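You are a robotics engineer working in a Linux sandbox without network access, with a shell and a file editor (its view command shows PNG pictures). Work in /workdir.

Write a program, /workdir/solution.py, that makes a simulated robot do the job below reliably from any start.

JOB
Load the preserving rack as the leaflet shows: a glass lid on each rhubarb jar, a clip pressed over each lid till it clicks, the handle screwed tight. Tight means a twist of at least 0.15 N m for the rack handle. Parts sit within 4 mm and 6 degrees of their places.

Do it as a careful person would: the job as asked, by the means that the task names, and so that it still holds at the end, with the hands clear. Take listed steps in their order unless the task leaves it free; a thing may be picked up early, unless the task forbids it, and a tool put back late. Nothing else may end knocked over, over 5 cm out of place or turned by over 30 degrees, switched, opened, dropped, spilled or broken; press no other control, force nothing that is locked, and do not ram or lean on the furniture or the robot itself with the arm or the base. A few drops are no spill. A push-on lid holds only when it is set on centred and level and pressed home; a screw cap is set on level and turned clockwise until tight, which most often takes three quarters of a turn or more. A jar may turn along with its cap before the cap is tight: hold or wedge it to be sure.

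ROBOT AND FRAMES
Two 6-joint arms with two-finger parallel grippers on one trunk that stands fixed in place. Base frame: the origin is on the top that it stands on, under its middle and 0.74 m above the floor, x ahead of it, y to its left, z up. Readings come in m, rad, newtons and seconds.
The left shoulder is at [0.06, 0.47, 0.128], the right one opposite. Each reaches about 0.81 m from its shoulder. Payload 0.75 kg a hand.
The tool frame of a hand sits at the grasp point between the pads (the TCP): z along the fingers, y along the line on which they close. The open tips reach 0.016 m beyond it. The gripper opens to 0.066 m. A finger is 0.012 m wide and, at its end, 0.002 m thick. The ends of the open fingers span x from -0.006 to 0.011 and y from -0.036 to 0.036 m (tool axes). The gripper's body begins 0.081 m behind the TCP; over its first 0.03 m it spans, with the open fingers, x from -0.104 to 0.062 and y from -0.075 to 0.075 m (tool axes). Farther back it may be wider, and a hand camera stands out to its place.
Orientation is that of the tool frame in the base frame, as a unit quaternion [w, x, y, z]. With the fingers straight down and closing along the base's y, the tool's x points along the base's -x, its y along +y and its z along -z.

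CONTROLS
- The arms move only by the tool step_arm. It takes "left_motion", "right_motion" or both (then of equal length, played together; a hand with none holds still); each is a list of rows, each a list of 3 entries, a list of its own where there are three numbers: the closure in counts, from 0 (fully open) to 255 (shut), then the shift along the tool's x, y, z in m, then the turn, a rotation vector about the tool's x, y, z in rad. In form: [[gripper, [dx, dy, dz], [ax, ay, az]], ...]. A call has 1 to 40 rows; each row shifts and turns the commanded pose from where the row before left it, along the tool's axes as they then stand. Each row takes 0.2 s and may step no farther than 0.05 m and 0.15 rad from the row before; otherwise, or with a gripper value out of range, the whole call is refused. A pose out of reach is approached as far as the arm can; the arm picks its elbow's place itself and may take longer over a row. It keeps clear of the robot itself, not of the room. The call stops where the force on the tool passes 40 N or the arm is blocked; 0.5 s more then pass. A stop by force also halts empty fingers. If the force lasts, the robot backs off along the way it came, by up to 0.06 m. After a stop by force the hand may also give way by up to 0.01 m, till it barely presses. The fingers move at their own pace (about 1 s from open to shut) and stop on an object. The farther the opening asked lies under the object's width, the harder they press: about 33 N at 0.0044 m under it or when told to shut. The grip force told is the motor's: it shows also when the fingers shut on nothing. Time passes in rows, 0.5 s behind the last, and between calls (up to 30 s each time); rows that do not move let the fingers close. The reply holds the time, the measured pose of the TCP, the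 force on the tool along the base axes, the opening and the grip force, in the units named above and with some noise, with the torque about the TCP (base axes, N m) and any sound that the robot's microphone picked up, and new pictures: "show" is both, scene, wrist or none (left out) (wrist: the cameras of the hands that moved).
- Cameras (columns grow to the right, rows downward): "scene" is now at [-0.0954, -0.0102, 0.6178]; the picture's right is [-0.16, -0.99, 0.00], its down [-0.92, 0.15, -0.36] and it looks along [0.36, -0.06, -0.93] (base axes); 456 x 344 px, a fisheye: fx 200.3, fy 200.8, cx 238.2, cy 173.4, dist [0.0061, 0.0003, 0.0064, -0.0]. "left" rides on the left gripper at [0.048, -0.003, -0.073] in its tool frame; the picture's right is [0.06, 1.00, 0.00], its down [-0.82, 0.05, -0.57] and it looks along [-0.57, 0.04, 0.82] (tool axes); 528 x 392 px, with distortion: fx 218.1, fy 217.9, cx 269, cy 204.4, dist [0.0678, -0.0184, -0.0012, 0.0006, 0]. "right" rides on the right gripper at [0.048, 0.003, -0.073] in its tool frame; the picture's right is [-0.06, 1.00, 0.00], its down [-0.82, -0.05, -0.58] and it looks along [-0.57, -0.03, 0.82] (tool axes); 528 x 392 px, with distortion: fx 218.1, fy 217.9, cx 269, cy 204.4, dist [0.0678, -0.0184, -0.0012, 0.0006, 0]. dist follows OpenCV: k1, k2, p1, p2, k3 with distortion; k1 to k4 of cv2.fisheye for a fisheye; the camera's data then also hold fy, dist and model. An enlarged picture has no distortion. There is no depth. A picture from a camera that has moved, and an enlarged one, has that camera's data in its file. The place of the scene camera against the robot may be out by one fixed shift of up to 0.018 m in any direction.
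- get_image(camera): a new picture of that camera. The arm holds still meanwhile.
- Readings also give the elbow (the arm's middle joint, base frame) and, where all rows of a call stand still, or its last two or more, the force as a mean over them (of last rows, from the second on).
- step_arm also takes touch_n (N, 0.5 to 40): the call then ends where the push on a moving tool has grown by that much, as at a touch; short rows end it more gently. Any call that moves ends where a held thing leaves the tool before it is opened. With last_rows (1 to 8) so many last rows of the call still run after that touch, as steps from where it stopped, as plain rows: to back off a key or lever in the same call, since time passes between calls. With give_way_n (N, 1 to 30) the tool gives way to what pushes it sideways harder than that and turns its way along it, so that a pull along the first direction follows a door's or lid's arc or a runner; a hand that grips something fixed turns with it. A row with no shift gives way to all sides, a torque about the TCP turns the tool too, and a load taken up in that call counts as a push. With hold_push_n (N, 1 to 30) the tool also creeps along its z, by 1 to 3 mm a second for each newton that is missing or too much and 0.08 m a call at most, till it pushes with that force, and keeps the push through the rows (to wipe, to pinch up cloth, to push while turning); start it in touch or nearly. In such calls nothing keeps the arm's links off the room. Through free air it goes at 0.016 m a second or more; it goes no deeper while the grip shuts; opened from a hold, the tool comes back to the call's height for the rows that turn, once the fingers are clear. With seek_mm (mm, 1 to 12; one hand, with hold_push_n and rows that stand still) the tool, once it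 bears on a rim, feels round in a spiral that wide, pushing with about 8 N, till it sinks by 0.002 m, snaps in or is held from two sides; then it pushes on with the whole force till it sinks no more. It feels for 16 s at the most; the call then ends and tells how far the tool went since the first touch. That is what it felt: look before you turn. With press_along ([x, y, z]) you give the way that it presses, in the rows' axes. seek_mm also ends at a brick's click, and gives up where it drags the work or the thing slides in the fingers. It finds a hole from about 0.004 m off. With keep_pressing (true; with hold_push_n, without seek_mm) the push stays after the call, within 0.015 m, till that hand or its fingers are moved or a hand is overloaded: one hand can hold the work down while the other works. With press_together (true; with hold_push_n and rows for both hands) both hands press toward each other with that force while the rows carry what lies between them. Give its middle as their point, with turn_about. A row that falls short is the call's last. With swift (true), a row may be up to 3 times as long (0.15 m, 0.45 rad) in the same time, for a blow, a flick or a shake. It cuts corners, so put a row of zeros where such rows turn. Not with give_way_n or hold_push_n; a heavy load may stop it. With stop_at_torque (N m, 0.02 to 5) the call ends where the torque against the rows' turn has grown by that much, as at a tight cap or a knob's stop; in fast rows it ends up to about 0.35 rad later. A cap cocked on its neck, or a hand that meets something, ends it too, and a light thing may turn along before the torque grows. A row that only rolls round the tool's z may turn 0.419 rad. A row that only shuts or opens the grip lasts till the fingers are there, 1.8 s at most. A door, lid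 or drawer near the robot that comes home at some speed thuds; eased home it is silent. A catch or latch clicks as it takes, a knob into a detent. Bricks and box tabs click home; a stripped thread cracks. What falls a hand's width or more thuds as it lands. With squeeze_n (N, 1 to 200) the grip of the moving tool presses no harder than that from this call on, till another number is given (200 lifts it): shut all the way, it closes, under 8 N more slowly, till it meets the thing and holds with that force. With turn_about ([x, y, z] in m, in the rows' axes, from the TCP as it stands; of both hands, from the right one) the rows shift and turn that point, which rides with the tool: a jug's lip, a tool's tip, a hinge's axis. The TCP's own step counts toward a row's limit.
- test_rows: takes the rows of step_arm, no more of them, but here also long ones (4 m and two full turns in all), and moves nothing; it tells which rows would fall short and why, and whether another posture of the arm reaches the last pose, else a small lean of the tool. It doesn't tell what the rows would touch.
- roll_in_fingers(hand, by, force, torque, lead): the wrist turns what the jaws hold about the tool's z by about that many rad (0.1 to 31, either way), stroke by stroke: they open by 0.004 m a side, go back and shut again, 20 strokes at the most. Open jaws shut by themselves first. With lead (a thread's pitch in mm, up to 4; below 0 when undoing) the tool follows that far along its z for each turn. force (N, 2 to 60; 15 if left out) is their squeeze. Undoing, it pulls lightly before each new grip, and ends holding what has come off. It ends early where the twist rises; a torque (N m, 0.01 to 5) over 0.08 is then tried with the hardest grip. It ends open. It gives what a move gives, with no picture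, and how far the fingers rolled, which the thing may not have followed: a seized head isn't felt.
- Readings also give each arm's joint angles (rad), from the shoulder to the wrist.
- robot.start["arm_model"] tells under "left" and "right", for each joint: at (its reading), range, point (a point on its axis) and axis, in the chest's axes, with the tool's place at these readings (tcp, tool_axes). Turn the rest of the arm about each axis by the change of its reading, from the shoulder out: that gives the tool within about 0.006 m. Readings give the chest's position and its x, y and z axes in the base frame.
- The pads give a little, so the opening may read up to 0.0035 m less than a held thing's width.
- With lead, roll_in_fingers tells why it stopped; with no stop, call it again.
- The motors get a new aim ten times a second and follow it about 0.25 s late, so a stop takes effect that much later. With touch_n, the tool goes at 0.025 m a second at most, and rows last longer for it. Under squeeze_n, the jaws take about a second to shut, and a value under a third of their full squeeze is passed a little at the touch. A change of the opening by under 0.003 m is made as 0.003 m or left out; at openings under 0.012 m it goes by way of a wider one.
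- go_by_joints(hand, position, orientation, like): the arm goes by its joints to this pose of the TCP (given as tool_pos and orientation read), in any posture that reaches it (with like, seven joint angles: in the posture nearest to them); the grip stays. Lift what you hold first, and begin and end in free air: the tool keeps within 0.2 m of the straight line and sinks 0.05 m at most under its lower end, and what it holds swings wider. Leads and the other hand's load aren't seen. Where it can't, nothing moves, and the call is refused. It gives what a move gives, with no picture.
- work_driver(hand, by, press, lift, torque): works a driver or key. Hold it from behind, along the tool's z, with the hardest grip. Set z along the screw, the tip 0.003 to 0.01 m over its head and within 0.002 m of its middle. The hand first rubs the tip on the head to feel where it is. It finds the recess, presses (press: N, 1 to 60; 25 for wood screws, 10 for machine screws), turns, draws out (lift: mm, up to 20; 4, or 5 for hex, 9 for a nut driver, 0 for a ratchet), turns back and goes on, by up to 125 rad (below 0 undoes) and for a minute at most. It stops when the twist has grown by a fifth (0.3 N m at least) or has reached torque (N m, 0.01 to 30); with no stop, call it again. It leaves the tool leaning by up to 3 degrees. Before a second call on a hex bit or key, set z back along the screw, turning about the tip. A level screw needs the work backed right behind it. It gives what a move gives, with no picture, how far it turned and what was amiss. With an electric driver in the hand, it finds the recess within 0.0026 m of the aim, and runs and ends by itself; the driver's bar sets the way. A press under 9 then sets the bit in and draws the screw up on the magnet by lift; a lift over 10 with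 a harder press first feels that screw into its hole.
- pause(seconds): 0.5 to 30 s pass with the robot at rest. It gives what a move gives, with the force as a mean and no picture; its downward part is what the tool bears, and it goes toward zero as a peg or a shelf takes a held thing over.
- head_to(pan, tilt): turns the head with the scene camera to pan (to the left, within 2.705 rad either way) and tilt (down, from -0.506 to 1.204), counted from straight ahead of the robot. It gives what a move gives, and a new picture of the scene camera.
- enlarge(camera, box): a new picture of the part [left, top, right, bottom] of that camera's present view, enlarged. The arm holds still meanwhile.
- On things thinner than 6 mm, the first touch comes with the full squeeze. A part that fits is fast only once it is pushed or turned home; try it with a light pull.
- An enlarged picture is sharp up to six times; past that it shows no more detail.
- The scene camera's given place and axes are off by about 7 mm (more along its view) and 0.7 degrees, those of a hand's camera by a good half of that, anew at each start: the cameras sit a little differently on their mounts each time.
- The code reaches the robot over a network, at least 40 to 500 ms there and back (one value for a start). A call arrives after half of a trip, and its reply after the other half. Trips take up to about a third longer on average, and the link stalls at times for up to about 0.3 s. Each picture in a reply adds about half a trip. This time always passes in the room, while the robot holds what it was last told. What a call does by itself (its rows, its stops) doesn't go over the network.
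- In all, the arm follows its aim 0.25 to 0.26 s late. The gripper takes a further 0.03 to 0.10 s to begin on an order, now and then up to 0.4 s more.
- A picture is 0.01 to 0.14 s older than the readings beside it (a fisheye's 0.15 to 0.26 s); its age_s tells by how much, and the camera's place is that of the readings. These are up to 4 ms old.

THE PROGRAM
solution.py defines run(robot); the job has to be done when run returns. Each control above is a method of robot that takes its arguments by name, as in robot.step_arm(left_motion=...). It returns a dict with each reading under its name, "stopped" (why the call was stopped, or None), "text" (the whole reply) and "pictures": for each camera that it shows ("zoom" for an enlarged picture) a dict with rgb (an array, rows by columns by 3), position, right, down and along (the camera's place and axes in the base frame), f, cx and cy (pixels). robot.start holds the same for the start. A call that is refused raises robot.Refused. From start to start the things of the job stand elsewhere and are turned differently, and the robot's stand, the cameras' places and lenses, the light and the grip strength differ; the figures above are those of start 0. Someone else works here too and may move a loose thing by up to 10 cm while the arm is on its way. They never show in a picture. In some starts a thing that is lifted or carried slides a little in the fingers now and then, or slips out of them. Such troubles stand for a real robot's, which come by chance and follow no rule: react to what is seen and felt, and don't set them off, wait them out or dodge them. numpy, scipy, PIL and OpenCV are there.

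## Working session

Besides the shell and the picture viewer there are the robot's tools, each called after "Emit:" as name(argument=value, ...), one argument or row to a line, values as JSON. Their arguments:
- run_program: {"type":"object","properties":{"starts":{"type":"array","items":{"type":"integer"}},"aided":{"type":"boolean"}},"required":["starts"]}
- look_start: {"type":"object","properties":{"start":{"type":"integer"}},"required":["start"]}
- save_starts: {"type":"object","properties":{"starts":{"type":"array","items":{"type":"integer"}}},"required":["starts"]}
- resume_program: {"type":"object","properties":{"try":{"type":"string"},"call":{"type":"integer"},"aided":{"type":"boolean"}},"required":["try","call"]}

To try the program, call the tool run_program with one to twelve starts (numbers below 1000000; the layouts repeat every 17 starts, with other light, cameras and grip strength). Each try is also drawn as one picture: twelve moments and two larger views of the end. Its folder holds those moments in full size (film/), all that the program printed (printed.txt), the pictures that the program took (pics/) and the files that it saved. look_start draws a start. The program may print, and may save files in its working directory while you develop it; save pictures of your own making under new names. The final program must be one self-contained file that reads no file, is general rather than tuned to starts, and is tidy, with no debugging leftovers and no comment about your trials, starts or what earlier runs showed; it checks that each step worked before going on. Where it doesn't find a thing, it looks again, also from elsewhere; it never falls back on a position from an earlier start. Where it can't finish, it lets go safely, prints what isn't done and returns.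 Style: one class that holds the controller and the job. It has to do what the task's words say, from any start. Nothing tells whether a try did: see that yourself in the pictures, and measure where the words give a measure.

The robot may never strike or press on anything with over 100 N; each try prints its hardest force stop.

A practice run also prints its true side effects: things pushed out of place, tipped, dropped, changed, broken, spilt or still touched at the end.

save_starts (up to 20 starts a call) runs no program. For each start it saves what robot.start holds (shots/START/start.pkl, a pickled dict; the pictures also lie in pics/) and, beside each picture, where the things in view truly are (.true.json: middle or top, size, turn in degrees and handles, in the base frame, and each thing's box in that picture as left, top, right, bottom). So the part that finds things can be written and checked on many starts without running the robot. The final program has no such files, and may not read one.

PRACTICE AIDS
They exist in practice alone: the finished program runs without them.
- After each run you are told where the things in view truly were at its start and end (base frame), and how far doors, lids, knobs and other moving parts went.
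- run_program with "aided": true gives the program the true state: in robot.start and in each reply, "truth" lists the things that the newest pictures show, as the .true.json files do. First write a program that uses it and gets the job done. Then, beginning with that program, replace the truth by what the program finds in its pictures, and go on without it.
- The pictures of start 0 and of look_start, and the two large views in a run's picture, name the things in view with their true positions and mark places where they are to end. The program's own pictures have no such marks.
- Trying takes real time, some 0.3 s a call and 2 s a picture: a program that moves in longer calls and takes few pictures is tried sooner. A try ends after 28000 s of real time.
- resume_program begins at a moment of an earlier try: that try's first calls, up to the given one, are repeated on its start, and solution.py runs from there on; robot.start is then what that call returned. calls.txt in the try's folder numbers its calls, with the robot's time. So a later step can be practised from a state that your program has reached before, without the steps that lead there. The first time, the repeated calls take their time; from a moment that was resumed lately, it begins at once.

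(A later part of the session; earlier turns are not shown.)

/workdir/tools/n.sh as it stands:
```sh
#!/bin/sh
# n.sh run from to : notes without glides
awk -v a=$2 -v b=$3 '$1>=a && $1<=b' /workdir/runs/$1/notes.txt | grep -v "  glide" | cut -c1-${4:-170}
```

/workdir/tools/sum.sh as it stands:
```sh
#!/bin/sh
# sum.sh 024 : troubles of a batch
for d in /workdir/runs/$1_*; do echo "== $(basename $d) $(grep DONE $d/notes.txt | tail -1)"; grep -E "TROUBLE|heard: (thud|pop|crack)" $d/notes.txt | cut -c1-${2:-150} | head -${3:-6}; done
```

Emit:
run_program(
  starts=[42,43,44,45,46,47,48,49,51,54,55,56],
  aided=true,
)

```text
start 42: the simulator could not run this start; take another

start 43: the program ran to its end; ended at 1110 s after 701 calls; force stops 0; side effects: none; picture: runs/024_start43/film.png
truly, at the start (base frame, m): preserving rack middle [0.329, 0.122, 0.014], turned 47.0 degrees; rhubarb jar middle [0.165, -0.109, 0.047], turned 50.0 degrees; glass lid middle [0.586, 0.14, 0.018], turned 44.0 degrees; rhubarb jar middle [0.254, -0.06, 0.047], turned 18.0 degrees; glass lid middle [0.645, 0.212, 0.018], turned 44.0 degrees; rhubarb jar middle [0.216, -0.215, 0.047], turned 63.0 degrees; glass lid middle [0.52, 0.209, 0.018], turned 44.0 degrees; rhubarb jar middle [0.309, -0.156, 0.047], turned 30.0 degrees; glass lid middle [0.579, 0.28, 0.018], turned 44.0 degrees; spring clip middle [0.74, 0.261, 0.029], turned 48.0 degrees; spring clip middle [0.697, 0.306, 0.029], turned 39.0 degrees; spring clip middle [0.654, 0.351, 0.029], turned 46.0 degrees; spring clip middle [0.611, 0.395, 0.029], turned 41.0 degrees; rack handle middle [0.059, -0.135, 0.08], turned 38.0 degrees; preserving rack leaflet middle [0.216, 0.298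, 0.136], turned 58.0 degrees; jar board middle [0.193, -0.145, 0.025], turned 38.0 degrees
truly, at the end (base frame, m): preserving rack middle [0.329, 0.122, 0.014], turned 47.0 degrees; rhubarb jar middle [0.394, 0.123, 0.045], turned 80.0 degrees; glass lid middle [0.327, 0.185, 0.085], turned 33.0 degrees; rhubarb jar middle [0.327, 0.185, 0.045], turned 29.0 degrees; glass lid middle [0.394, 0.124, 0.085], turned 23.0 degrees; rhubarb jar middle [0.333, 0.058, 0.045], turned 44.0 degrees; glass lid middle [0.267, 0.12, 0.085], turned 12.0 degrees; rhubarb jar middle [0.267, 0.12, 0.045], turned 46.0 degrees; glass lid middle [0.333, 0.059, 0.085], turned 1.0 degrees; spring clip middle [0.327, 0.185, 0.088], turned 47.0 degrees; spring clip middle [0.333, 0.058, 0.088], turned 46.0 degrees; spring clip middle [0.654, 0.28, 0.029], turned 22.0 degrees; spring clip middle [0.267, 0.12, 0.088], turned 45.0 degrees; rack handle middle [0.059, -0.135, 0.08], turned 38.0 degrees; preserving rack leaflet middle [0.21, 0.299, 0.133], turned 54.0 degrees; jar board middle [0.193, -0.145, 0.025], turned 38.0 degrees
truly, parts that move: citrus press lever turns from 80 (shut) to 0 (open) degrees: 80 at the start, 80 to 80 on the way, 80 at the end
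At 260 s: the jar is not where it was.
At 584 s: the clip is not where it was.
At 824 s: no clip is in sight.
At 902 s: no clip is in sight.
At 982 s: no clip is in sight.
At 1052 s: no clip is in sight.
Not done: clip 4, setting the handle on, screwing the handle tight.

start 44: the program ran to its end; ended at 1257 s after 835 calls; force stops 0; side effects: none; picture: runs/024_start44/film.png
truly, at the start (base frame, m): preserving rack middle [0.363, 0.127, 0.014], turned 30.0 degrees; rhubarb jar middle [0.162, -0.117, 0.047], turned 54.0 degrees; glass lid middle [0.605, 0.162, 0.018], turned 44.0 degrees; rhubarb jar middle [0.246, -0.061, 0.047], turned 22.0 degrees; glass lid middle [0.664, 0.234, 0.018], turned 44.0 degrees; rhubarb jar middle [0.22, -0.219, 0.047], turned 67.0 degrees; glass lid middle [0.538, 0.23, 0.018], turned 44.0 degrees; rhubarb jar middle [0.308, -0.153, 0.047], turned 34.0 degrees; glass lid middle [0.597, 0.301, 0.018], turned 44.0 degrees; spring clip middle [0.758, 0.284, 0.029], turned 48.0 degrees; spring clip middle [0.715, 0.329, 0.029], turned 39.0 degrees; spring clip middle [0.671, 0.373, 0.029], turned 46.0 degrees; spring clip middle [0.628, 0.417, 0.029], turned 41.0 degrees; rack handle middle [0.057, -0.151, 0.08], turned 42.0 degrees; preserving rack leaflet middle [0.264, 0.341, 0.133], turned 44.0 degrees; jar board middle [0.192, -0.15, 0.025], turned 42.0 degrees
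truly, at the end (base frame, m): preserving rack middle [0.364, 0.125, 0.014], turned 30.0 degrees; rhubarb jar middle [0.426, 0.109, 0.045], turned 98.0 degrees; glass lid middle [0.38, 0.187, 0.085], turned 33.0 degrees; rhubarb jar middle [0.38, 0.186, 0.045], turned 51.0 degrees; glass lid middle [0.427, 0.11, 0.085], turned 28.0 degrees; rhubarb jar middle [0.349, 0.064, 0.045], turned 98.0 degrees; glass lid middle [0.303, 0.142, 0.085], turned 19.0 degrees; rhubarb jar middle [0.303, 0.142, 0.045], turned 71.0 degrees; glass lid middle [0.35, 0.065, 0.085], turned 5.0 degrees; spring clip middle [0.426, 0.109, 0.088], turned 32.0 degrees; spring clip middle [0.38, 0.186, 0.088], turned 30.0 degrees; spring clip middle [0.303, 0.142, 0.088], turned 31.0 degrees; spring clip middle [0.349, 0.064, 0.088], turned 31.0 degrees; rack handle middle [0.364, 0.125, 0.086], turned 80.0 degrees; preserving rack leaflet middle [0.259, 0.348, 0.133], turned 40.0 degrees; jar board middle [0.192, -0.15, 0.025], turned 42.0 degrees
The rack is loaded and its handle is tight.

start 45: the program ran to its end; ended at 1162 s after 720 calls; force stops 0; side effects: none; picture: runs/024_start45/film.png
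truly, at the start (base frame, m): preserving rack middle [0.354, 0.132, 0.014], turned 37.0 degrees; rhubarb jar middle [0.17, -0.12, 0.047], turned 52.0 degrees; glass lid middle [0.617, 0.137, 0.018], turned 44.0 degrees; rhubarb jar middle [0.256, -0.067, 0.047], turned 20.0 degrees; glass lid middle [0.676, 0.208, 0.018], turned 44.0 degrees; rhubarb jar middle [0.225, -0.224, 0.047], turned 65.0 degrees; glass lid middle [0.551, 0.206, 0.018], turned 44.0 degrees; rhubarb jar middle [0.315, -0.161, 0.047], turned 32.0 degrees; glass lid middle [0.611, 0.276, 0.018], turned 44.0 degrees; spring clip middle [0.772, 0.257, 0.029], turned 48.0 degrees; spring clip middle [0.729, 0.302, 0.029], turned 39.0 degrees; spring clip middle [0.686, 0.347, 0.029], turned 46.0 degrees; spring clip middle [0.644, 0.392, 0.029], turned 41.0 degrees; rack handle middle [0.064, -0.149, 0.08], turned 40.0 degrees; preserving rack leaflet middle [0.2, 0.292, 0.133], turned 39.0 degrees; lid board middle [0.631, 0.267, 0.005], turned 44.0 degrees
truly, at the end (base frame, m): preserving rack middle [0.354, 0.132, 0.014], turned 37.0 degrees; rhubarb jar middle [0.419, 0.124, 0.045], turned 84.0 degrees; glass lid middle [0.362, 0.195, 0.085], turned 31.0 degrees; rhubarb jar middle [0.363, 0.194, 0.045], turned 46.0 degrees; glass lid middle [0.419, 0.124, 0.085], turned 23.0 degrees; rhubarb jar middle [0.347, 0.069, 0.045], turned 83.0 degrees; glass lid middle [0.29, 0.139, 0.085], turned 11.0 degrees; rhubarb jar middle [0.291, 0.139, 0.045], turned 59.0 degrees; glass lid middle [0.348, 0.069, 0.085], turned 4.0 degrees; spring clip middle [0.746, 0.241, 0.018], turned 53.0 degrees; spring clip middle [0.363, 0.194, 0.088], turned 38.0 degrees; spring clip middle [0.347, 0.069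, 0.088], turned 37.0 degrees; spring clip middle [0.291, 0.139, 0.088], turned 40.0 degrees; rack handle middle [0.064, -0.149, 0.08], turned 40.0 degrees; preserving rack leaflet middle [0.191, 0.303, 0.133], turned 42.0 degrees; jar board middle [0.199, -0.154, 0.025], turned 40.0 degrees
At 843 s: the clip slipped out of the fingers.
At 933 s: the clip is not where it was.
At 1016 s: no clip is in sight.
At 1099 s: no clip is in sight.
Not done: clip 4, setting the handle on, screwing the handle tight.

start 46: the program ran to its end; ended at 1073 s after 777 calls; force stops 0; side effects: preserving rack leaflet is still touched; picture: runs/024_start46/film.png
truly, at the start (base frame, m): preserving rack middle [0.359, 0.105, 0.014], turned 48.0 degrees; rhubarb jar middle [0.172, -0.12, 0.047], turned 55.0 degrees; glass lid middle [0.609, 0.127, 0.018], turned 47.0 degrees; rhubarb jar middle [0.256, -0.064, 0.047], turned 23.0 degrees; glass lid middle [0.665, 0.201, 0.018], turned 47.0 degrees; rhubarb jar middle [0.232, -0.222, 0.047], turned 68.0 degrees; glass lid middle [0.54, 0.192, 0.018], turned 47.0 degrees; rhubarb jar middle [0.32, -0.155, 0.047], turned 35.0 degrees; glass lid middle [0.595, 0.266, 0.018], turned 47.0 degrees; spring clip middle [0.757, 0.255, 0.029], turned 51.0 degrees; spring clip middle [0.712, 0.298, 0.029], turned 42.0 degrees; spring clip middle [0.667, 0.34, 0.029], turned 49.0 degrees; spring clip middle [0.622, 0.383, 0.029], turned 44.0 degrees; rack handle middle [0.068, -0.155, 0.08], turned 43.0 degrees; preserving rack leaflet middle [0.191, 0.243, 0.133], turned 42.0 degrees; jar board middle [0.203, -0.153, 0.025], turned 43.0 degrees
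truly, at the end (base frame, m): preserving rack middle [0.36, 0.105, 0.014], turned 48.0 degrees; rhubarb jar middle [0.424, 0.109, 0.045], turned 86.0 degrees; glass lid middle [0.359, 0.17, 0.085], turned 37.0 degrees; rhubarb jar middle [0.358, 0.169, 0.045], turned 44.0 degrees; glass lid middle [0.425, 0.109, 0.085], turned 16.0 degrees; rhubarb jar middle [0.364, 0.042, 0.045], turned 84.0 degrees; glass lid middle [0.298, 0.102, 0.085], turned 16.0 degrees; rhubarb jar middle [0.297, 0.102, 0.045], turned 55.0 degrees; glass lid middle [0.364, 0.042, 0.085], turned 15.0 degrees; spring clip middle [0.424, 0.109, 0.088], turned 47.0 degrees; spring clip middle [0.358, 0.169, 0.088], turned 47.0 degrees; spring clip middle [0.364, 0.042, 0.088], turned 47.0 degrees; spring clip middle [0.297, 0.102, 0.088], turned 48.0 degrees; rack handle middle [0.36, 0.105, 0.086], turned 92.0 degrees; preserving rack leaflet middle [0.156, 0.205, 0.156], turned 44.0 degrees; jar board middle [0.203, -0.153, 0.025], turned 43.0 degrees
The rack is loaded and its handle is tight.

start 47: the program ran to its end; ended at 1110 s after 841 calls; force stops 0; side effects: preserving rack leaflet is still touched; picture: runs/024_start47/film.png
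truly, at the start (base frame, m): preserving rack middle [0.345, 0.104, 0.014], turned 36.0 degrees; rhubarb jar middle [0.158, -0.107, 0.047], turned 60.0 degrees; glass lid middle [0.582, 0.166, 0.018], turned 45.0 degrees; rhubarb jar middle [0.236, -0.042, 0.047], turned 28.0 degrees; glass lid middle [0.64, 0.238, 0.018], turned 45.0 degrees; rhubarb jar middle [0.227, -0.202, 0.047], turned 73.0 degrees; glass lid middle [0.515, 0.233, 0.018], turned 45.0 degrees; rhubarb jar middle [0.308, -0.126, 0.047], turned 40.0 degrees; glass lid middle [0.572, 0.305, 0.018], turned 45.0 degrees; spring clip middle [0.734, 0.29, 0.029], turned 49.0 degrees; spring clip middle [0.69, 0.334, 0.029], turned 40.0 degrees; spring clip middle [0.646, 0.377, 0.029], turned 47.0 degrees; spring clip middle [0.602, 0.421, 0.029], turned 42.0 degrees; rack handle middle [0.058, -0.151, 0.08], turned 48.0 degrees; preserving rack leaflet middle [0.135, 0.248, 0.133], turned 40.0 degrees; jar board middle [0.191, -0.137, 0.025], turned 48.0 degrees
truly, at the end (base frame, m): preserving rack middle [0.345, 0.104, 0.014], turned 36.0 degrees; rhubarb jar middle [0.408, 0.093, 0.045], turned 91.0 degrees; glass lid middle [0.357, 0.165, 0.085], turned 25.0 degrees; rhubarb jar middle [0.356, 0.166, 0.045], turned 58.0 degrees; glass lid middle [0.408, 0.092, 0.085], turned 13.0 degrees; rhubarb jar middle [0.336, 0.041, 0.045], turned 106.0 degrees; glass lid middle [0.283, 0.113, 0.085], turned 15.0 degrees; rhubarb jar middle [0.283, 0.114, 0.045], turned 75.0 degrees; glass lid middle [0.337, 0.041, 0.085], turned 3.0 degrees; spring clip middle [0.408, 0.093, 0.088], turned 35.0 degrees; spring clip middle [0.356, 0.166, 0.088], turned 36.0 degrees; spring clip middle [0.283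, 0.114, 0.088], turned 37.0 degrees; spring clip middle [0.336, 0.041, 0.088], turned 35.0 degrees; rack handle middle [0.345, 0.104, 0.086], turned 89.0 degrees; preserving rack leaflet middle [0.134, 0.24, 0.133], turned 40.0 degrees; jar board middle [0.191, -0.137, 0.025], turned 48.0 degrees
truly, parts that move: citrus press lever turns from 80 (shut) to 0 (open) degrees: 80 at the start, 80 to 80 on the way, 80 at the end
At 222 s: the jar is not where it was.
The rack is loaded and its handle is tight.

start 48: the simulator could not run this start; take another

start 49: the program ran to its end; ended at 1113 s after 675 calls; force stops 0; side effects: none; picture: runs/024_start49/film.png
truly, at the start (base frame, m): preserving rack middle [0.401, 0.15, 0.014], turned 55.0 degrees; rhubarb jar middle [0.204, -0.083, 0.047], turned 45.0 degrees; glass lid middle [0.619, 0.192, 0.018], turned 40.0 degrees; rhubarb jar middle [0.296, -0.041, 0.047], turned 13.0 degrees; glass lid middle [0.683, 0.259, 0.018], turned 40.0 degrees; rhubarb jar middle [0.245, -0.193, 0.047], turned 58.0 degrees; glass lid middle [0.558, 0.265, 0.018], turned 40.0 degrees; rhubarb jar middle [0.343, -0.141, 0.047], turned 25.0 degrees; glass lid middle [0.622, 0.331, 0.018], turned 40.0 degrees; spring clip middle [0.781, 0.302, 0.029], turned 44.0 degrees; spring clip middle [0.741, 0.349, 0.029], turned 35.0 degrees; spring clip middle [0.701, 0.397, 0.029], turned 42.0 degrees; spring clip middle [0.662, 0.444, 0.029], turned 37.0 degrees; rack handle middle [0.095, -0.099, 0.08], turned 33.0 degrees; preserving rack leaflet middle [0.148, 0.252, 0.133], turned 48.0 degrees; jar board middle [0.228, -0.12, 0.025], turned 33.0 degrees
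truly, at the end (base frame, m): preserving rack middle [0.401, 0.15, 0.014], turned 55.0 degrees; rhubarb jar middle [0.465, 0.161, 0.045], turned 87.0 degrees; glass lid middle [0.393, 0.212, 0.085], turned 31.0 degrees; rhubarb jar middle [0.392, 0.212, 0.045], turned 43.0 degrees; glass lid middle [0.466, 0.161, 0.085], turned 20.0 degrees; rhubarb jar middle [0.413, 0.087, 0.045], turned 83.0 degrees; glass lid middle [0.338, 0.14, 0.085], turned 7.0 degrees; rhubarb jar middle [0.338, 0.14, 0.045], turned 52.0 degrees; glass lid middle [0.413, 0.086, 0.085], turned 8.0 degrees; spring clip middle [0.781, 0.302, 0.029], turned 44.0 degrees; spring clip middle [0.748, 0.34, 0.029], turned 29.0 degrees; spring clip middle [0.413, 0.087, 0.088], turned 54.0 degrees; spring clip middle [0.338, 0.14, 0.088], turned 55.0 degrees; rack handle middle [0.095, -0.099, 0.08], turned 33.0 degrees; preserving rack leaflet middle [0.145, 0.255, 0.133], turned 51.0 degrees; jar board middle [0.228, -0.12, 0.025], turned 33.0 degrees
At 716 s: the fingers missed the clip.
At 868 s: the fingers missed the clip.
At 928 s: the clip is not where it was.
At 1051 s: the fingers missed the clip.
Not done: clip 3, clip 4, setting the handle on, screwing the handle tight.

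start 51: the program ran to its end; ended at 1213 s after 934 calls; force stops 0; side effects: none; picture: runs/024_start51/film.png
truly, at the start (base frame, m): preserving rack middle [0.358, 0.12, 0.014], turned 35.0 degrees; rhubarb jar middle [0.184, -0.119, 0.047], turned 54.0 degrees; glass lid middle [0.621, 0.126, 0.018], turned 46.0 degrees; rhubarb jar middle [0.269, -0.064, 0.047], turned 22.0 degrees; glass lid middle [0.677, 0.2, 0.018], turned 46.0 degrees; rhubarb jar middle [0.242, -0.222, 0.047], turned 67.0 degrees; glass lid middle [0.552, 0.191, 0.018], turned 46.0 degrees; rhubarb jar middle [0.331, -0.156, 0.047], turned 34.0 degrees; glass lid middle [0.608, 0.265, 0.018], turned 46.0 degrees; spring clip middle [0.77, 0.254, 0.029], turned 50.0 degrees; spring clip middle [0.725, 0.296, 0.029], turned 41.0 degrees; spring clip middle [0.68, 0.339, 0.029], turned 48.0 degrees; spring clip middle [0.635, 0.382, 0.029], turned 43.0 degrees; rack handle middle [0.08, -0.152, 0.08], turned 42.0 degrees; preserving rack leaflet middle [0.143, 0.255, 0.133], turned 47.0 degrees; lid board middle [0.628, 0.257, 0.005], turned 46.0 degrees
truly, at the end (base frame, m): preserving rack middle [0.357, 0.121, 0.014], turned 35.0 degrees; rhubarb jar middle [0.421, 0.111, 0.045], turned 85.0 degrees; glass lid middle [0.366, 0.183, 0.085], turned 37.0 degrees; rhubarb jar middle [0.367, 0.183, 0.045], turned 52.0 degrees; glass lid middle [0.42, 0.11, 0.085], turned 16.0 degrees; rhubarb jar middle [0.346, 0.057, 0.045], turned 93.0 degrees; glass lid middle [0.294, 0.134, 0.085], turned 17.0 degrees; rhubarb jar middle [0.294, 0.133, 0.045], turned 52.0 degrees; glass lid middle [0.345, 0.057, 0.085], turned 18.0 degrees; spring clip middle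 [0.421, 0.111, 0.088], turned 36.0 degrees; spring clip middle [0.367, 0.183, 0.088], turned 37.0 degrees; spring clip middle [0.346, 0.057, 0.088], turned 36.0 degrees; spring clip middle [0.294, 0.133, 0.088], turned 34.0 degrees; rack handle middle [0.357, 0.121, 0.086], turned 67.0 degrees; preserving rack leaflet middle [0.14, 0.251, 0.133], turned 47.0 degrees; jar board middle [0.214, -0.153, 0.025], turned 42.0 degrees
The rack is loaded and its handle is tight.

start 54: the program ran to its end; ended at 1242 s after 787 calls; force stops 0; side effects: none; picture: runs/024_start54/film.png
truly, at the start (base frame, m): preserving rack middle [0.374, 0.111, 0.014], turned 60.0 degrees; rhubarb jar middle [0.159, -0.107, 0.047], turned 48.0 degrees; glass lid middle [0.582, 0.156, 0.018], turned 39.0 degrees; rhubarb jar middle [0.249, -0.06, 0.047], turned 16.0 degrees; glass lid middle [0.647, 0.222, 0.018], turned 39.0 degrees; rhubarb jar middle [0.207, -0.214, 0.047], turned 61.0 degrees; glass lid middle [0.522, 0.23, 0.018], turned 39.0 degrees; rhubarb jar middle [0.302, -0.157, 0.047], turned 28.0 degrees; glass lid middle [0.587, 0.296, 0.018], turned 39.0 degrees; spring clip middle [0.746, 0.263, 0.029], turned 43.0 degrees; spring clip middle [0.707, 0.311, 0.029], turned 34.0 degrees; spring clip middle [0.668, 0.36, 0.029], turned 41.0 degrees; spring clip middle [0.629, 0.408, 0.029], turned 36.0 degrees; rack handle middle [0.052, -0.129, 0.08], turned 36.0 degrees; preserving rack leaflet middle [0.257, 0.342, 0.133], turned 37.0 degrees; lid board middle [0.606, 0.285, 0.005], turned 39.0 degrees
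truly, at the end (base frame, m): preserving rack middle [0.376, 0.11, 0.014], turned 59.0 degrees; rhubarb jar middle [0.361, 0.173, 0.045], turned 84.0 degrees; glass lid middle [0.361, 0.174, 0.085], turned 28.0 degrees; rhubarb jar middle [0.437, 0.127, 0.045], turned 41.0 degrees; glass lid middle [0.437, 0.127, 0.085], turned 17.0 degrees; rhubarb jar middle [0.391, 0.048, 0.045], turned 82.0 degrees; glass lid middle [0.314, 0.095, 0.085], turned 5.0 degrees; rhubarb jar middle [0.314, 0.095, 0.045], turned 58.0 degrees; glass lid middle [0.391, 0.049, 0.085], turned 7.0 degrees; spring clip middle [0.437, 0.127, 0.088], turned 58.0 degrees; spring clip middle [0.361, 0.173, 0.088], turned 57.0 degrees; spring clip middle [0.391, 0.048, 0.088], turned 57.0 degrees; spring clip middle [0.314, 0.095, 0.088], turned 56.0 degrees; rack handle middle [0.376, 0.11, 0.086], turned 74.0 degrees; preserving rack leaflet middle [0.257, 0.339, 0.133], turned 39.0 degrees; jar board middle [0.186, -0.143, 0.025], turned 36.0 degrees
truly, parts that move: citrus press lever turns from 80 (shut) to 0 (open) degrees: 80 at the start, 80 to 80 on the way, 80 at the end
The rack is loaded and its handle is tight.

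start 55: the program ran to its end; ended at 1307 s after 791 calls; force stops 0; side effects: none; picture: runs/024_start55/film.png
truly, at the start (base frame, m): preserving rack middle [0.379, 0.111, 0.014], turned 29.0 degrees; rhubarb jar middle [0.159, -0.11, 0.047], turned 57.0 degrees; glass lid middle [0.594, 0.152, 0.018], turned 39.0 degrees; rhubarb jar middle [0.24, -0.049, 0.047], turned 25.0 degrees; glass lid middle [0.658, 0.218, 0.018], turned 39.0 degrees; rhubarb jar middle [0.223, -0.209, 0.047], turned 70.0 degrees; glass lid middle [0.533, 0.226, 0.018], turned 39.0 degrees; rhubarb jar middle [0.308, -0.138, 0.047], turned 37.0 degrees; glass lid middle [0.598, 0.292, 0.018], turned 39.0 degrees; spring clip middle [0.757, 0.26, 0.029], turned 43.0 degrees; spring clip middle [0.718, 0.308, 0.029], turned 34.0 degrees; spring clip middle [0.678, 0.356, 0.029], turned 41.0 degrees; spring clip middle [0.639, 0.404, 0.029], turned 36.0 degrees; rack handle middle [0.057, -0.148, 0.08], turned 45.0 degrees; preserving rack leaflet middle [0.183, 0.263, 0.133], turned 43.0 degrees; lid board middle [0.617, 0.281, 0.005], turned 39.0 degrees
truly, at the end (base frame, m): preserving rack middle [0.38, 0.111, 0.014], turned 29.0 degrees; rhubarb jar middle [0.442, 0.093, 0.045], turned 99.0 degrees; glass lid middle [0.399, 0.173, 0.085], turned 28.0 degrees; rhubarb jar middle [0.398, 0.172, 0.045], turned 55.0 degrees; glass lid middle [0.441, 0.094, 0.085], turned 21.0 degrees; rhubarb jar middle [0.361, 0.05, 0.045], turned 99.0 degrees; glass lid middle [0.318, 0.127, 0.085], turned 7.0 degrees; rhubarb jar middle [0.318, 0.128, 0.045], turned 66.0 degrees; glass lid middle [0.361, 0.05, 0.085], turned -1.0 degrees; spring clip middle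 [0.442, 0.093, 0.088], turned 30.0 degrees; spring clip middle [0.398, 0.172, 0.088], turned 29.0 degrees; spring clip middle [0.318, 0.128, 0.088], turned 30.0 degrees; spring clip middle [0.361, 0.05, 0.088], turned 30.0 degrees; rack handle middle [0.38, 0.111, 0.086], turned 82.0 degrees; preserving rack leaflet middle [0.177, 0.269, 0.133], turned 41.0 degrees; jar board middle [0.191, -0.141, 0.025], turned 45.0 degrees
The rack is loaded and its handle is tight.

start 56: the program ran to its end; ended at 1301 s after 912 calls; force stops 0; side effects: none; picture: runs/024_start56/film.png
truly, at the start (base frame, m): preserving rack middle [0.338, 0.11, 0.014], turned 37.0 degrees; rhubarb jar middle [0.159, -0.11, 0.047], turned 57.0 degrees; glass lid middle [0.612, 0.134, 0.018], turned 47.0 degrees; rhubarb jar middle [0.24, -0.049, 0.047], turned 25.0 degrees; glass lid middle [0.668, 0.208, 0.018], turned 47.0 degrees; rhubarb jar middle [0.223, -0.209, 0.047], turned 70.0 degrees; glass lid middle [0.543, 0.199, 0.018], turned 47.0 degrees; rhubarb jar middle [0.308, -0.138, 0.047], turned 37.0 degrees; glass lid middle [0.598, 0.273, 0.018], turned 47.0 degrees; spring clip middle [0.76, 0.263, 0.029], turned 51.0 degrees; spring clip middle [0.714, 0.306, 0.029], turned 42.0 degrees; spring clip middle [0.669, 0.348, 0.029], turned 49.0 degrees; spring clip middle [0.623, 0.39, 0.029], turned 44.0 degrees; rack handle middle [0.057, -0.148, 0.08], turned 45.0 degrees; preserving rack leaflet middle [0.275, 0.353, 0.133], turned 47.0 degrees; lid board middle [0.618, 0.265, 0.005], turned 47.0 degrees
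truly, at the end (base frame, m): preserving rack middle [0.338, 0.11, 0.014], turned 37.0 degrees; rhubarb jar middle [0.402, 0.101, 0.045], turned 89.0 degrees; glass lid middle [0.346, 0.172, 0.085], turned 28.0 degrees; rhubarb jar middle [0.347, 0.173, 0.045], turned 56.0 degrees; glass lid middle [0.402, 0.1, 0.085], turned 18.0 degrees; rhubarb jar middle [0.33, 0.047, 0.045], turned 97.0 degrees; glass lid middle [0.276, 0.12, 0.085], turned 16.0 degrees; rhubarb jar middle [0.275, 0.12, 0.045], turned 59.0 degrees; glass lid middle [0.33, 0.046, 0.085], turned 8.0 degrees; spring clip middle [0.402, 0.101, 0.088], turned 37.0 degrees; spring clip middle [0.347, 0.173, 0.088], turned 38.0 degrees; spring clip middle [0.33, 0.047, 0.088], turned 37.0 degrees; spring clip middle [0.275, 0.12, 0.088], turned 38.0 degrees; rack handle middle [0.338, 0.11, 0.086], turned 85.0 degrees; preserving rack leaflet middle [-0.215, 0.137, 0.133], turned 32.0 degrees; jar board middle [0.191, -0.141, 0.025], turned 45.0 degrees
truly, parts that move: citrus press lever turns from 80 (shut) to 0 (open) degrees: 80 at the start, 80 to 80 on the way, 80 at the end
At 79 s: the rack is not where it was.
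At 351 s: the jar is not where it was.
At 1148 s: the fingers missed the leaflet.
At 1197 s: the fingers missed the leaflet.
At 1246 s: the fingers missed the leaflet.
At 1293 s: the fingers missed the leaflet.
Not done: putting the leaflet back.
```

```bash
cd /workdir; tools/sum.sh 024 150 7; for r in 46 47 56; do echo == $r; sed -n '/DONE screwing/,$p' runs/024_start$r/notes.txt | cut -c1-160 | head -22; done
```

```text
== 024_start43 596 DONE clip 3 t 824
166 TROUBLE the jar is not where it was ['load', 'take', 'bring_near', 'pick', 'reach_for', 'locate']
416 TROUBLE the clip is not where it was ['load', 'take', 'pick', 'reach_for', 'locate']
596 TROUBLE no clip is in sight ['load', 'take']
623 TROUBLE no clip is in sight ['load', 'take']
650 TROUBLE no clip is in sight ['load', 'take']
677 TROUBLE no clip is in sight ['load', 'take']
== 024_start44 810 DONE screwing the handle tight t 1194
== 024_start45 577 DONE clip 3 t 828
588 TROUBLE the clip slipped out of the fingers ['load', 'take', 'bring_near', 'pick', 'shift', 'glide', 'glide', 'play']
640 TROUBLE the clip is not where it was ['load', 'take', 'pick', 'reach_for', 'locate']
667 TROUBLE no clip is in sight ['load', 'take']
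694 TROUBLE no clip is in sight ['load', 'take']
== 024_start46 754 DONE screwing the handle tight t 1012
== 024_start47 816 DONE screwing the handle tight t 1051
134 TROUBLE the jar is not where it was ['load', 'take', 'pick', 'reach_for', 'locate']
== 024_start49 514 DONE clip 2 t 702
525 TROUBLE the fingers missed the clip ['load', 'take', 'bring_near', 'pick', 'shut_on']
576 TROUBLE the fingers missed the clip ['load', 'take', 'bring_near', 'pick', 'shut_on']
606 TROUBLE the clip is not where it was ['load', 'take', 'bring_near', 'pick', 'reach_for', 'locate']
648 TROUBLE the fingers missed the clip ['load', 'take', 'bring_near', 'pick', 'shut_on']
== 024_start51 910 DONE screwing the handle tight t 1155
== 024_start54 764 DONE screwing the handle tight t 1180
== 024_start55 765 DONE screwing the handle tight t 1240
== 024_start56 852 DONE screwing the handle tight t 1119
37 TROUBLE the rack is not where it was ['take_stock', 'look_at_rack', 'locate_rack', 'locate']
193 TROUBLE the jar is not where it was ['load', 'take', 'bring_near', 'pick', 'reach_for', 'locate']
860 TROUBLE the fingers missed the leaflet ['return_leaflet', 'move_leaflet', 'shut_on']
875 TROUBLE the fingers missed the leaflet ['return_leaflet', 'move_leaflet', 'shut_on']
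890 TROUBLE the fingers missed the leaflet ['return_leaflet', 'move_leaflet', 'shut_on']
905 TROUBLE the fingers missed the leaflet ['return_leaflet', 'move_leaflet', 'shut_on']
== 46
754 DONE screwing the handle tight t 1012
755   glide r [-1.6  1.1  0.3] err [-1.1 -0.1 -0.6] trim [ 0.8 -1.5 -3.6 -1.6 -1.7  1.7] F [10.5 -0.2  4.1]
756   glide l [ 10.  345.4  -8.2] err [-2.1  0.  -0.2] trim [-0.5  4.3 -8.8  0.8  0.7  6.1] F [-7.1 -1.4 -6.6]
756 place [0. 0. 0.] 0.0
758 leaflet q 0.59 [-166.2  160.3   -3.3] [32.8  1.1] 
760   glide l [ 593.5 -201.8   63.3] err [3.2 2.  0.4] trim [-0.3 -1.1 -2.6  0.3  1.5  0.8] F [-15.   -6.2   7.5]
761   glide l [ -7.8  29.7 -51.3] err [4.  2.2 0.3] trim [-0.3 -1.1 -2.6  0.3  1.5  0.8] F [-11.6  -6.3   5.1]
762 grip leaflet 0.0025 32.0
763   glide l [ 0.  0. 36.] err [ 3.9  1.6 -2.1] trim [-0.3 -1.1 -2.6  0.3  1.5  0.8] F [ 11.7   7.5 -10.4]
764   glide l [ 78.8 343.3   7.2] err [ 1.  -1.7 -1.3] trim [-0.3 -1.1 -2.6  0.3  1.5  0.8] F [ 0.5  6.  -9.9]
765   glide l [ 0.  0. -8.] err [ 0.2 -0.2  2.6] trim [-0.3 -1.1 -2.6  0.3  1.5  0.8] F [-2.  -4.5  6.2]
766   glide l [ -0.2   0.2 -10.6] err [0.  0.5 3.1] trim [-0.3 -1.1 -2.6  0.3  1.5  0.8] F [-1.5 -3.1  7.4]
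767   glide l [ -0.   -0.5 -11.1] err [-0.7  1.6  3.3] trim [-0.3 -1.1 -2.6  0.3  1.5  0.8] F [ 0.8 -0.7  6.3]
768   glide l [  0.7  -1.6 -11.3] err [-0.1  2.5  6. ] trim [-0.3 -1.1 -2.6  0.3  1.5  0.8] F [-2.2  0.9 14.7]
769   glide l [  0.1  -2.5 -13. ] err [ 0.4  2.4 12.5] trim [-0.3 -1.1 -2.6  0.3  1.5  0.8] F [-2.2  0.4 27.2]
769 lowered 11.6
771   glide l [-16.1 -17.1  38.4] err [ 0.1 -2.2  0.7] trim [11.7 -7.4  3.4 -2.2 -7.2 13. ] F [ 2.2 -1.7 -6. ]
773   glide l [ 0.  0. 30.] err [ 0.5 -1.5  0.3] trim [ 0.6 -1.5 -2.2  0.1  0.9  1.6] F [ 3.2  4.6 -8.6]
775 leaflet q 0.26 [160.7 200.2  38.9] [44.7  1.7] true [0.156, 0.205] foot 0.0 yaw 44.0 tilt 7
777 leaflet q 0.37 [164.7 196.1  36.4] [44.2  6.1] true [0.156, 0.205] foot 0.0 yaw 44.0 tilt 7
== 47
816 DONE screwing the handle tight t 1051
817   glide r [-2.4 -0.2 -0.7] err [0.6 0.4 0.5] trim [-4.6 -4.   1.7  3.4 -0.5 -1.4] F [12.  -0.1  5.6]
818   glide l [ 23.9 349.5  -7.6] err [-1.   0.8  1. ] trim [-1.6 -0.1  1.7 -0.3 -5.5  4.6] F [-7.7 -1.  -5.5]
818 place [0. 0. 0.] 0.0
820 leaflet q 0.58 [-222.9  145.4   -0.7] [30.   0.3] 
822   glide l [ 643.4 -192.3   60. ] err [2.6 2.3 1.5] trim [ 0.1 -3.8  2.4  0.9 -3.6 -0.9] F [-16.2  -9.1   9.1]
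823   glide l [ -6.9  29.4 -52.4] err [2.  1.6 1.5] trim [ 0.1 -3.8  2.4  0.9 -3.6 -0.9] F [-13.2  -7.5   5.3]
824 grip leaflet 0.0026 32.0
825   glide l [ 0.  0. 36.] err [ 3.   1.1 -1.7] trim [ 0.1 -3.8  2.4  0.9 -3.6 -0.9] F [12.4  7.3 -9.9]
826   glide l [  4.  370.5   6.7] err [ 1.5 -2.6 -0.6] trim [ 0.1 -3.8  2.4  0.9 -3.6 -0.9] F [ 0.9  4.6 -9.4]
827   glide l [ 0.  0. -8.] err [ 0.7 -0.2  1. ] trim [ 0.1 -3.8  2.4  0.9 -3.6 -0.9] F [-1.7 -3.2  3.2]
828   glide l [-0.7  0.2 -9. ] err [ 1.2 -1.5 -0.8] trim [ 0.1 -3.8  2.4  0.9 -3.6 -0.9] F [-3.4 -3.9  3.7]
829   glide l [-1.2  1.5 -7.2] err [ 2.  -1.8 -1.3] trim [ 0.1 -3.8  2.4  0.9 -3.6 -0.9] F [-3.  -5.1  2.9]
830   glide l [-2.   1.8 -6.3] err [ 2.  -2.2 -1.2] trim [ 0.1 -3.8  2.4  0.9 -3.6 -0.9] F [-0.4 -5.5  4. ]
831   glide l [-1.9  2.2 -1.3] err [ 1.1 -1.5 -1.2] trim [ 0.1 -3.8  2.4  0.9 -3.6 -0.9] F [-2.4 -5.7  2.6]
832   glide l [-1.1  1.5 -1.3] err [ 1.  -1.7 -0.5] trim [ 0.1 -3.8  2.4  0.9 -3.6 -0.9] F [-0.3 -5.3  3.8]
833   glide l [-1.   1.7 -2. ] err [ 0.6 -1.8  0.8] trim [ 0.1 -3.8  2.4  0.9 -3.6 -0.9] F [-2.1 -4.6  5.7]
834   glide l [-0.6  1.8 -3.3] err [ 1.4 -1.2  1.6] trim [ 0.1 -3.8  2.4  0.9 -3.6 -0.9] F [-5.8 -3.3  7.5]
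835   glide l [-1.4  1.2 -4.1] err [ 1.7 -0.3  3.4] trim [ 0.1 -3.8  2.4  0.9 -3.6 -0.9] F [-5.1 -0.2 11.7]
835 lowered -3.0
837   glide l [-15.7 -18.1  38.1] err [ 1.5 -0.9  0.9] trim [ 1.5 -9.3  7.2 -1.2 -1.8  5.5] F [ 3.9  3.6 -6.7]
839   glide l [ 0.  0. 30.] err [-0.9  0.3 -0.7] trim [ 1.5 -9.3  7.2 -1.2 -1.8  5.5] F [ 3.8  2.5 -7.5]
== 56
852 DONE screwing the handle tight t 1119
853   glide r [-1.6  0.7  0.1] err [-0.1 -0.6  0.7] trim [ 1.8 -3.3  0.9  0.7 -1.6  0.8] F [10.3 -0.9  4.4]
854   glide l [ 29.9 338.5 -12.1] err [-2.   0.7  0.1] trim [-1.4  3.6 -9.7 -2.7  0.8  1. ] F [-8.8  0.1 -7.1]
854 place [0. 0. 0.] 0.0
856 leaflet q 0.61 [-210.8  138.4    1. ] [31.8  0. ] 
858 TEXT left hand out of reach, approached as far as the arm can: row 32 (row 32: joint 5 at its end (1 is at the shoulder); short by 0.008 m and 0.0 rad)
858   glide l [ 628.8 -242.3   91.6] err [-6.4 33.4 21.1] trim [-0.3 -1.9 -4.4 -1.5  2.   1.8] F [ 14.6   9.  -12.2]
859   glide l [  2.6  -2.1 -72. ] err [ 0.2 32.9 15.4] trim [-0.3 -1.9 -4.4 -1.5  2.   1.8] F [-15.8  -9.1  11.8]
860 grip leaflet 0.0 32.0
860 TROUBLE the fingers missed the leaflet ['return_leaflet', 'move_leaflet', 'shut_on']
862   glide l [  1.3 -23.9  38.1] err [ 2.4 32.6  9.8] trim [-50.  -18.6  50.  -35.1 -20.2 -50. ] F [ 16.1  10.3 -12.9]
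864   glide l [ -1.8 -31.8 -15.5] err [ 0.1 -0.   1.3] trim [-0.3 -3.9  3.9 -3.3 -1.3 -1.1] F [-17.9 -10.4  12.4]
866   glide r [ 2.4  0.1 -1.4] err [-0.8  0.1  0. ] trim [-0.4  0.3 -4.9  0.7  2.5  0.5] F [-8.2 -0.5 -3.9]
867   glide l [ 22.8 384.2  -1.9] err [-0.2 -0.2  1.1] trim [-0.3 -2.  -3.8 -1.7  1.8  1.6] F [-3.9 -3.1  5.9]
869   glide l [229.4 158.4 -93.9] err [ 0.4  0.1 -0.4] trim [ 0.2 -2.7 -4.5 -3.   4.  -1.4] F [-9.1 -0.5 -7.1]
869 place [0. 0. 0.] 0.0
871 leaflet q 0.61 [-210.6  138.5    1.1] [31.8  0. ] 
873 TEXT left hand out of reach, approached as far as the arm can: row 32 (row 32: joint 5 at its end (1 is at the shoulder); short by 0.008 m and 0.0 rad)
873   glide l [ 631.5 -240.    92.3] err [-8.6 30.5 21.9] trim [-0.3 -2.  -3.9 -1.7  1.9  1.4] F [ 16.    9.4 -13.6]
874   glide l [  4.7   0.6 -72.8] err [-2.7 32.5 16.1] trim [-0.3 -2.  -3.9 -1.7  1.9  1.4] F [-16.6 -10.4  11. ]
875 grip leaflet 0.0 32.0
875 TROUBLE the fingers missed the leaflet ['return_leaflet', 'move_leaflet', 'shut_on']
```

```bash
cd /workdir; tools/n.sh 024_start43 410 445 140 | grep -v "locate rack"; tools/n.sh 024_start43 596 625 140| grep -v "locate rack"; awk '$1>=514 && $1<=527' runs/024_start49/notes.txt | cut -c1-170; awk '$1>=577 && $1<=590' runs/024_start45/notes.txt | cut -c1-170
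```

```text
411 lowered 9.8
416 locate clip shift [ 26.2 -21.3  -4.1] turn [-0.  -0.1  2.8] q 0.14 skew [ 3.5 -1.7 -0. ]
416 TROUBLE the clip is not where it was ['load', 'take', 'pick', 'reach_for', 'locate']
429   found clip 0.59 [740.2 270.7   9.4]
429   found clip 0.58 [696.3 314.4   9.8]
429   found handle 0.47 [  65.1 -124.7    9. ]
429 survey 0.51 [335.1 131.   -4.9] {'jar': 0, 'lid': 0, 'clip': 1, 'handle': 0}
432   found clip 0.59 [740.2 270.7   9.4]
432   found clip 0.58 [696.3 314.4   9.8]
432   found handle 0.47 [  65.1 -124.7    9. ]
432 survey 0.51 [335.1 131.   -4.9] {'jar': 0, 'lid': 0, 'clip': 1, 'handle': 0}
435   found clip 0.59 [740.2 270.7   9.4]
435   found clip 0.58 [696.3 314.4   9.8]
435   found handle 0.47 [  65.1 -124.7    9. ]
435 survey 0.53 [330.5 129.6  -0.8] {'jar': 0, 'lid': 0, 'clip': 1, 'handle': 0}
438   found clip 0.59 [740.2 270.7   9.4]
438   found clip 0.58 [696.3 314.4   9.8]
438   found handle 0.47 [  65.1 -124.7    9. ]
438 survey 0.53 [330.5 129.6  -0.8] {'jar': 0, 'lid': 0, 'clip': 1, 'handle': 0}
441 lens 0.59 [-2.  -1.4  0.5]
443 error [ 0.7  2.7 -0.9]
445 locate clip shift [ 2.1 -7.2  1.7] turn [-0.2  0.4  2.3] q 0.54 skew [ 3.3 -1.4 -0. ]
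596 DONE clip 3 t 824
596 TROUBLE no clip is in sight ['load', 'take']
609   found handle 0.48 [  65.6 -121.7    9.1]
609 survey 0.51 [336.6 134.2  -6. ] {'jar': 0, 'lid': 0, 'clip': 1, 'handle': 0}
612   found handle 0.48 [  65.6 -121.7    9.1]
612 survey 0.51 [336.6 134.2  -6. ] {'jar': 0, 'lid': 0, 'clip': 1, 'handle': 0}
615   found handle 0.48 [  65.6 -121.7    9.1]
615 survey 0.52 [330.1 129.2  -0.9] {'jar': 0, 'lid': 0, 'clip': 1, 'handle': 0}
618   found handle 0.48 [  65.6 -121.7    9.1]
618 survey 0.52 [330.1 129.2  -0.9] {'jar': 0, 'lid': 0, 'clip': 1, 'handle': 0}
621 lens 0.65 [-2.3 -1.8  0.8]
623 error [2.1 2.8 0.2]
623 TROUBLE no clip is in sight ['load', 'take']
514 DONE clip 2 t 702
515   glide l [252.2 339.  -75.1] err [ 0.6 -3.5  1.1] trim [ 5.7 -3.7  8.7 -7.4 -3.4 14. ] F [-19.   -1.7   0.4]
516 locate clip shift [5.4 8.9 0.2] turn [ 0.6 -0.8 -4.2] q 0.46 skew [-1.5  0.  -0. ]
518   glide l [ 23.5  -6.6 -31.8] err [ 0.2  2.2 -2.2] trim [ 3.3 -3.5  0.3 -0.9  5.1 -1.2] F [-21.7  -4.2   2.8]
519 locate clip shift [-1.3  0.2 -2.8] turn [ 0.4 -0.8 -1.3] q 0.37 skew [-1.9  0.4 -0. ]
522   glide l [ 1.8 -5.4 -5.4] err [-0.9  1.   0.5] trim [ 0.4 -2.4 -2.9  3.  -0.3 -6.5] F [-21.7  -3.1   4.1]
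523   glide l [  8.7 -10.6  -4.4] err [-0.   0.8  1.2] trim [-1.7 -4.9  4.   3.4 -6.6 -2.6] F [-21.   -1.    3.9]
524   glide l [ 0.  -0.8 -1.2] err [0.4 0.3 0.3] trim [-1.4 -3.4  3.2  1.9 -3.4 -3.3] F [-9.6 -0.6  4.6]
525 grip clip 0.0 73.0
525 TROUBLE the fingers missed the clip ['load', 'take', 'bring_near', 'pick', 'shut_on']
527   glide l [-25.   34.9  13.5] err [-1.6 -0.5 -0.1] trim [ -0.5   3.2 -12.    4.2  -0.7  -7.4] F [22.6  2.6 -6.3]
577 DONE clip 3 t 828
578   glide l [312.6 185.  -75.4] err [ 0.4 -1.3 -0. ] trim [ 1.3 -2.   0.2  2.8  1.6 -7.7] F [-15.8   1.    1.6]
579 locate clip shift [ 10.4 -10.   -3.3] turn [ 0.5 -0.1 -0.6] q 0.60 skew [-1.8 -0.5 -0. ]
581   glide l [ 40.8 -20.2 -27.8] err [-0.4  1.4  1.3] trim [-3.7  0.7  0.6 -4.3 -5.   1.5] F [-16.9   3.4   4.3]
582 locate clip shift [-3.3  3.1  0.4] turn [-0.3 -0.4 -3.5] q 0.48 skew [-2.1 -0.5 -0. ]
585   glide l [ 0.4 -0.  -4.5] err [ 0.9 -0.4  0.5] trim [-1.8 -0.3  4.7 -8.5 -0.7  7.3] F [-15.6   2.1   3.7]
586   glide l [ 9.3 -5.8 -5.5] err [-0.1 -1.5 -0.9] trim [-0.4 -2.6  4.9 -2.3 -2.4  3.2] F [-19.2   2.8   4.8]
587 grip clip 0.0187 67.0
588 STOPPED stopped in row 4 (left hand): the held thing left the tool; the commanded pose is now the measured one
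588 TROUBLE the clip slipped out of the fingers ['load', 'take', 'bring_near', 'pick', 'shift', 'glide', 'glide', 'play']
590   glide l [-34.8  22.8  17.2] err [ 0.9  1.4 17.7] trim [ -4.1  23.5  -3.   16.8  -4.  -12.3] F [20.1 -1.9 -5.1]
```

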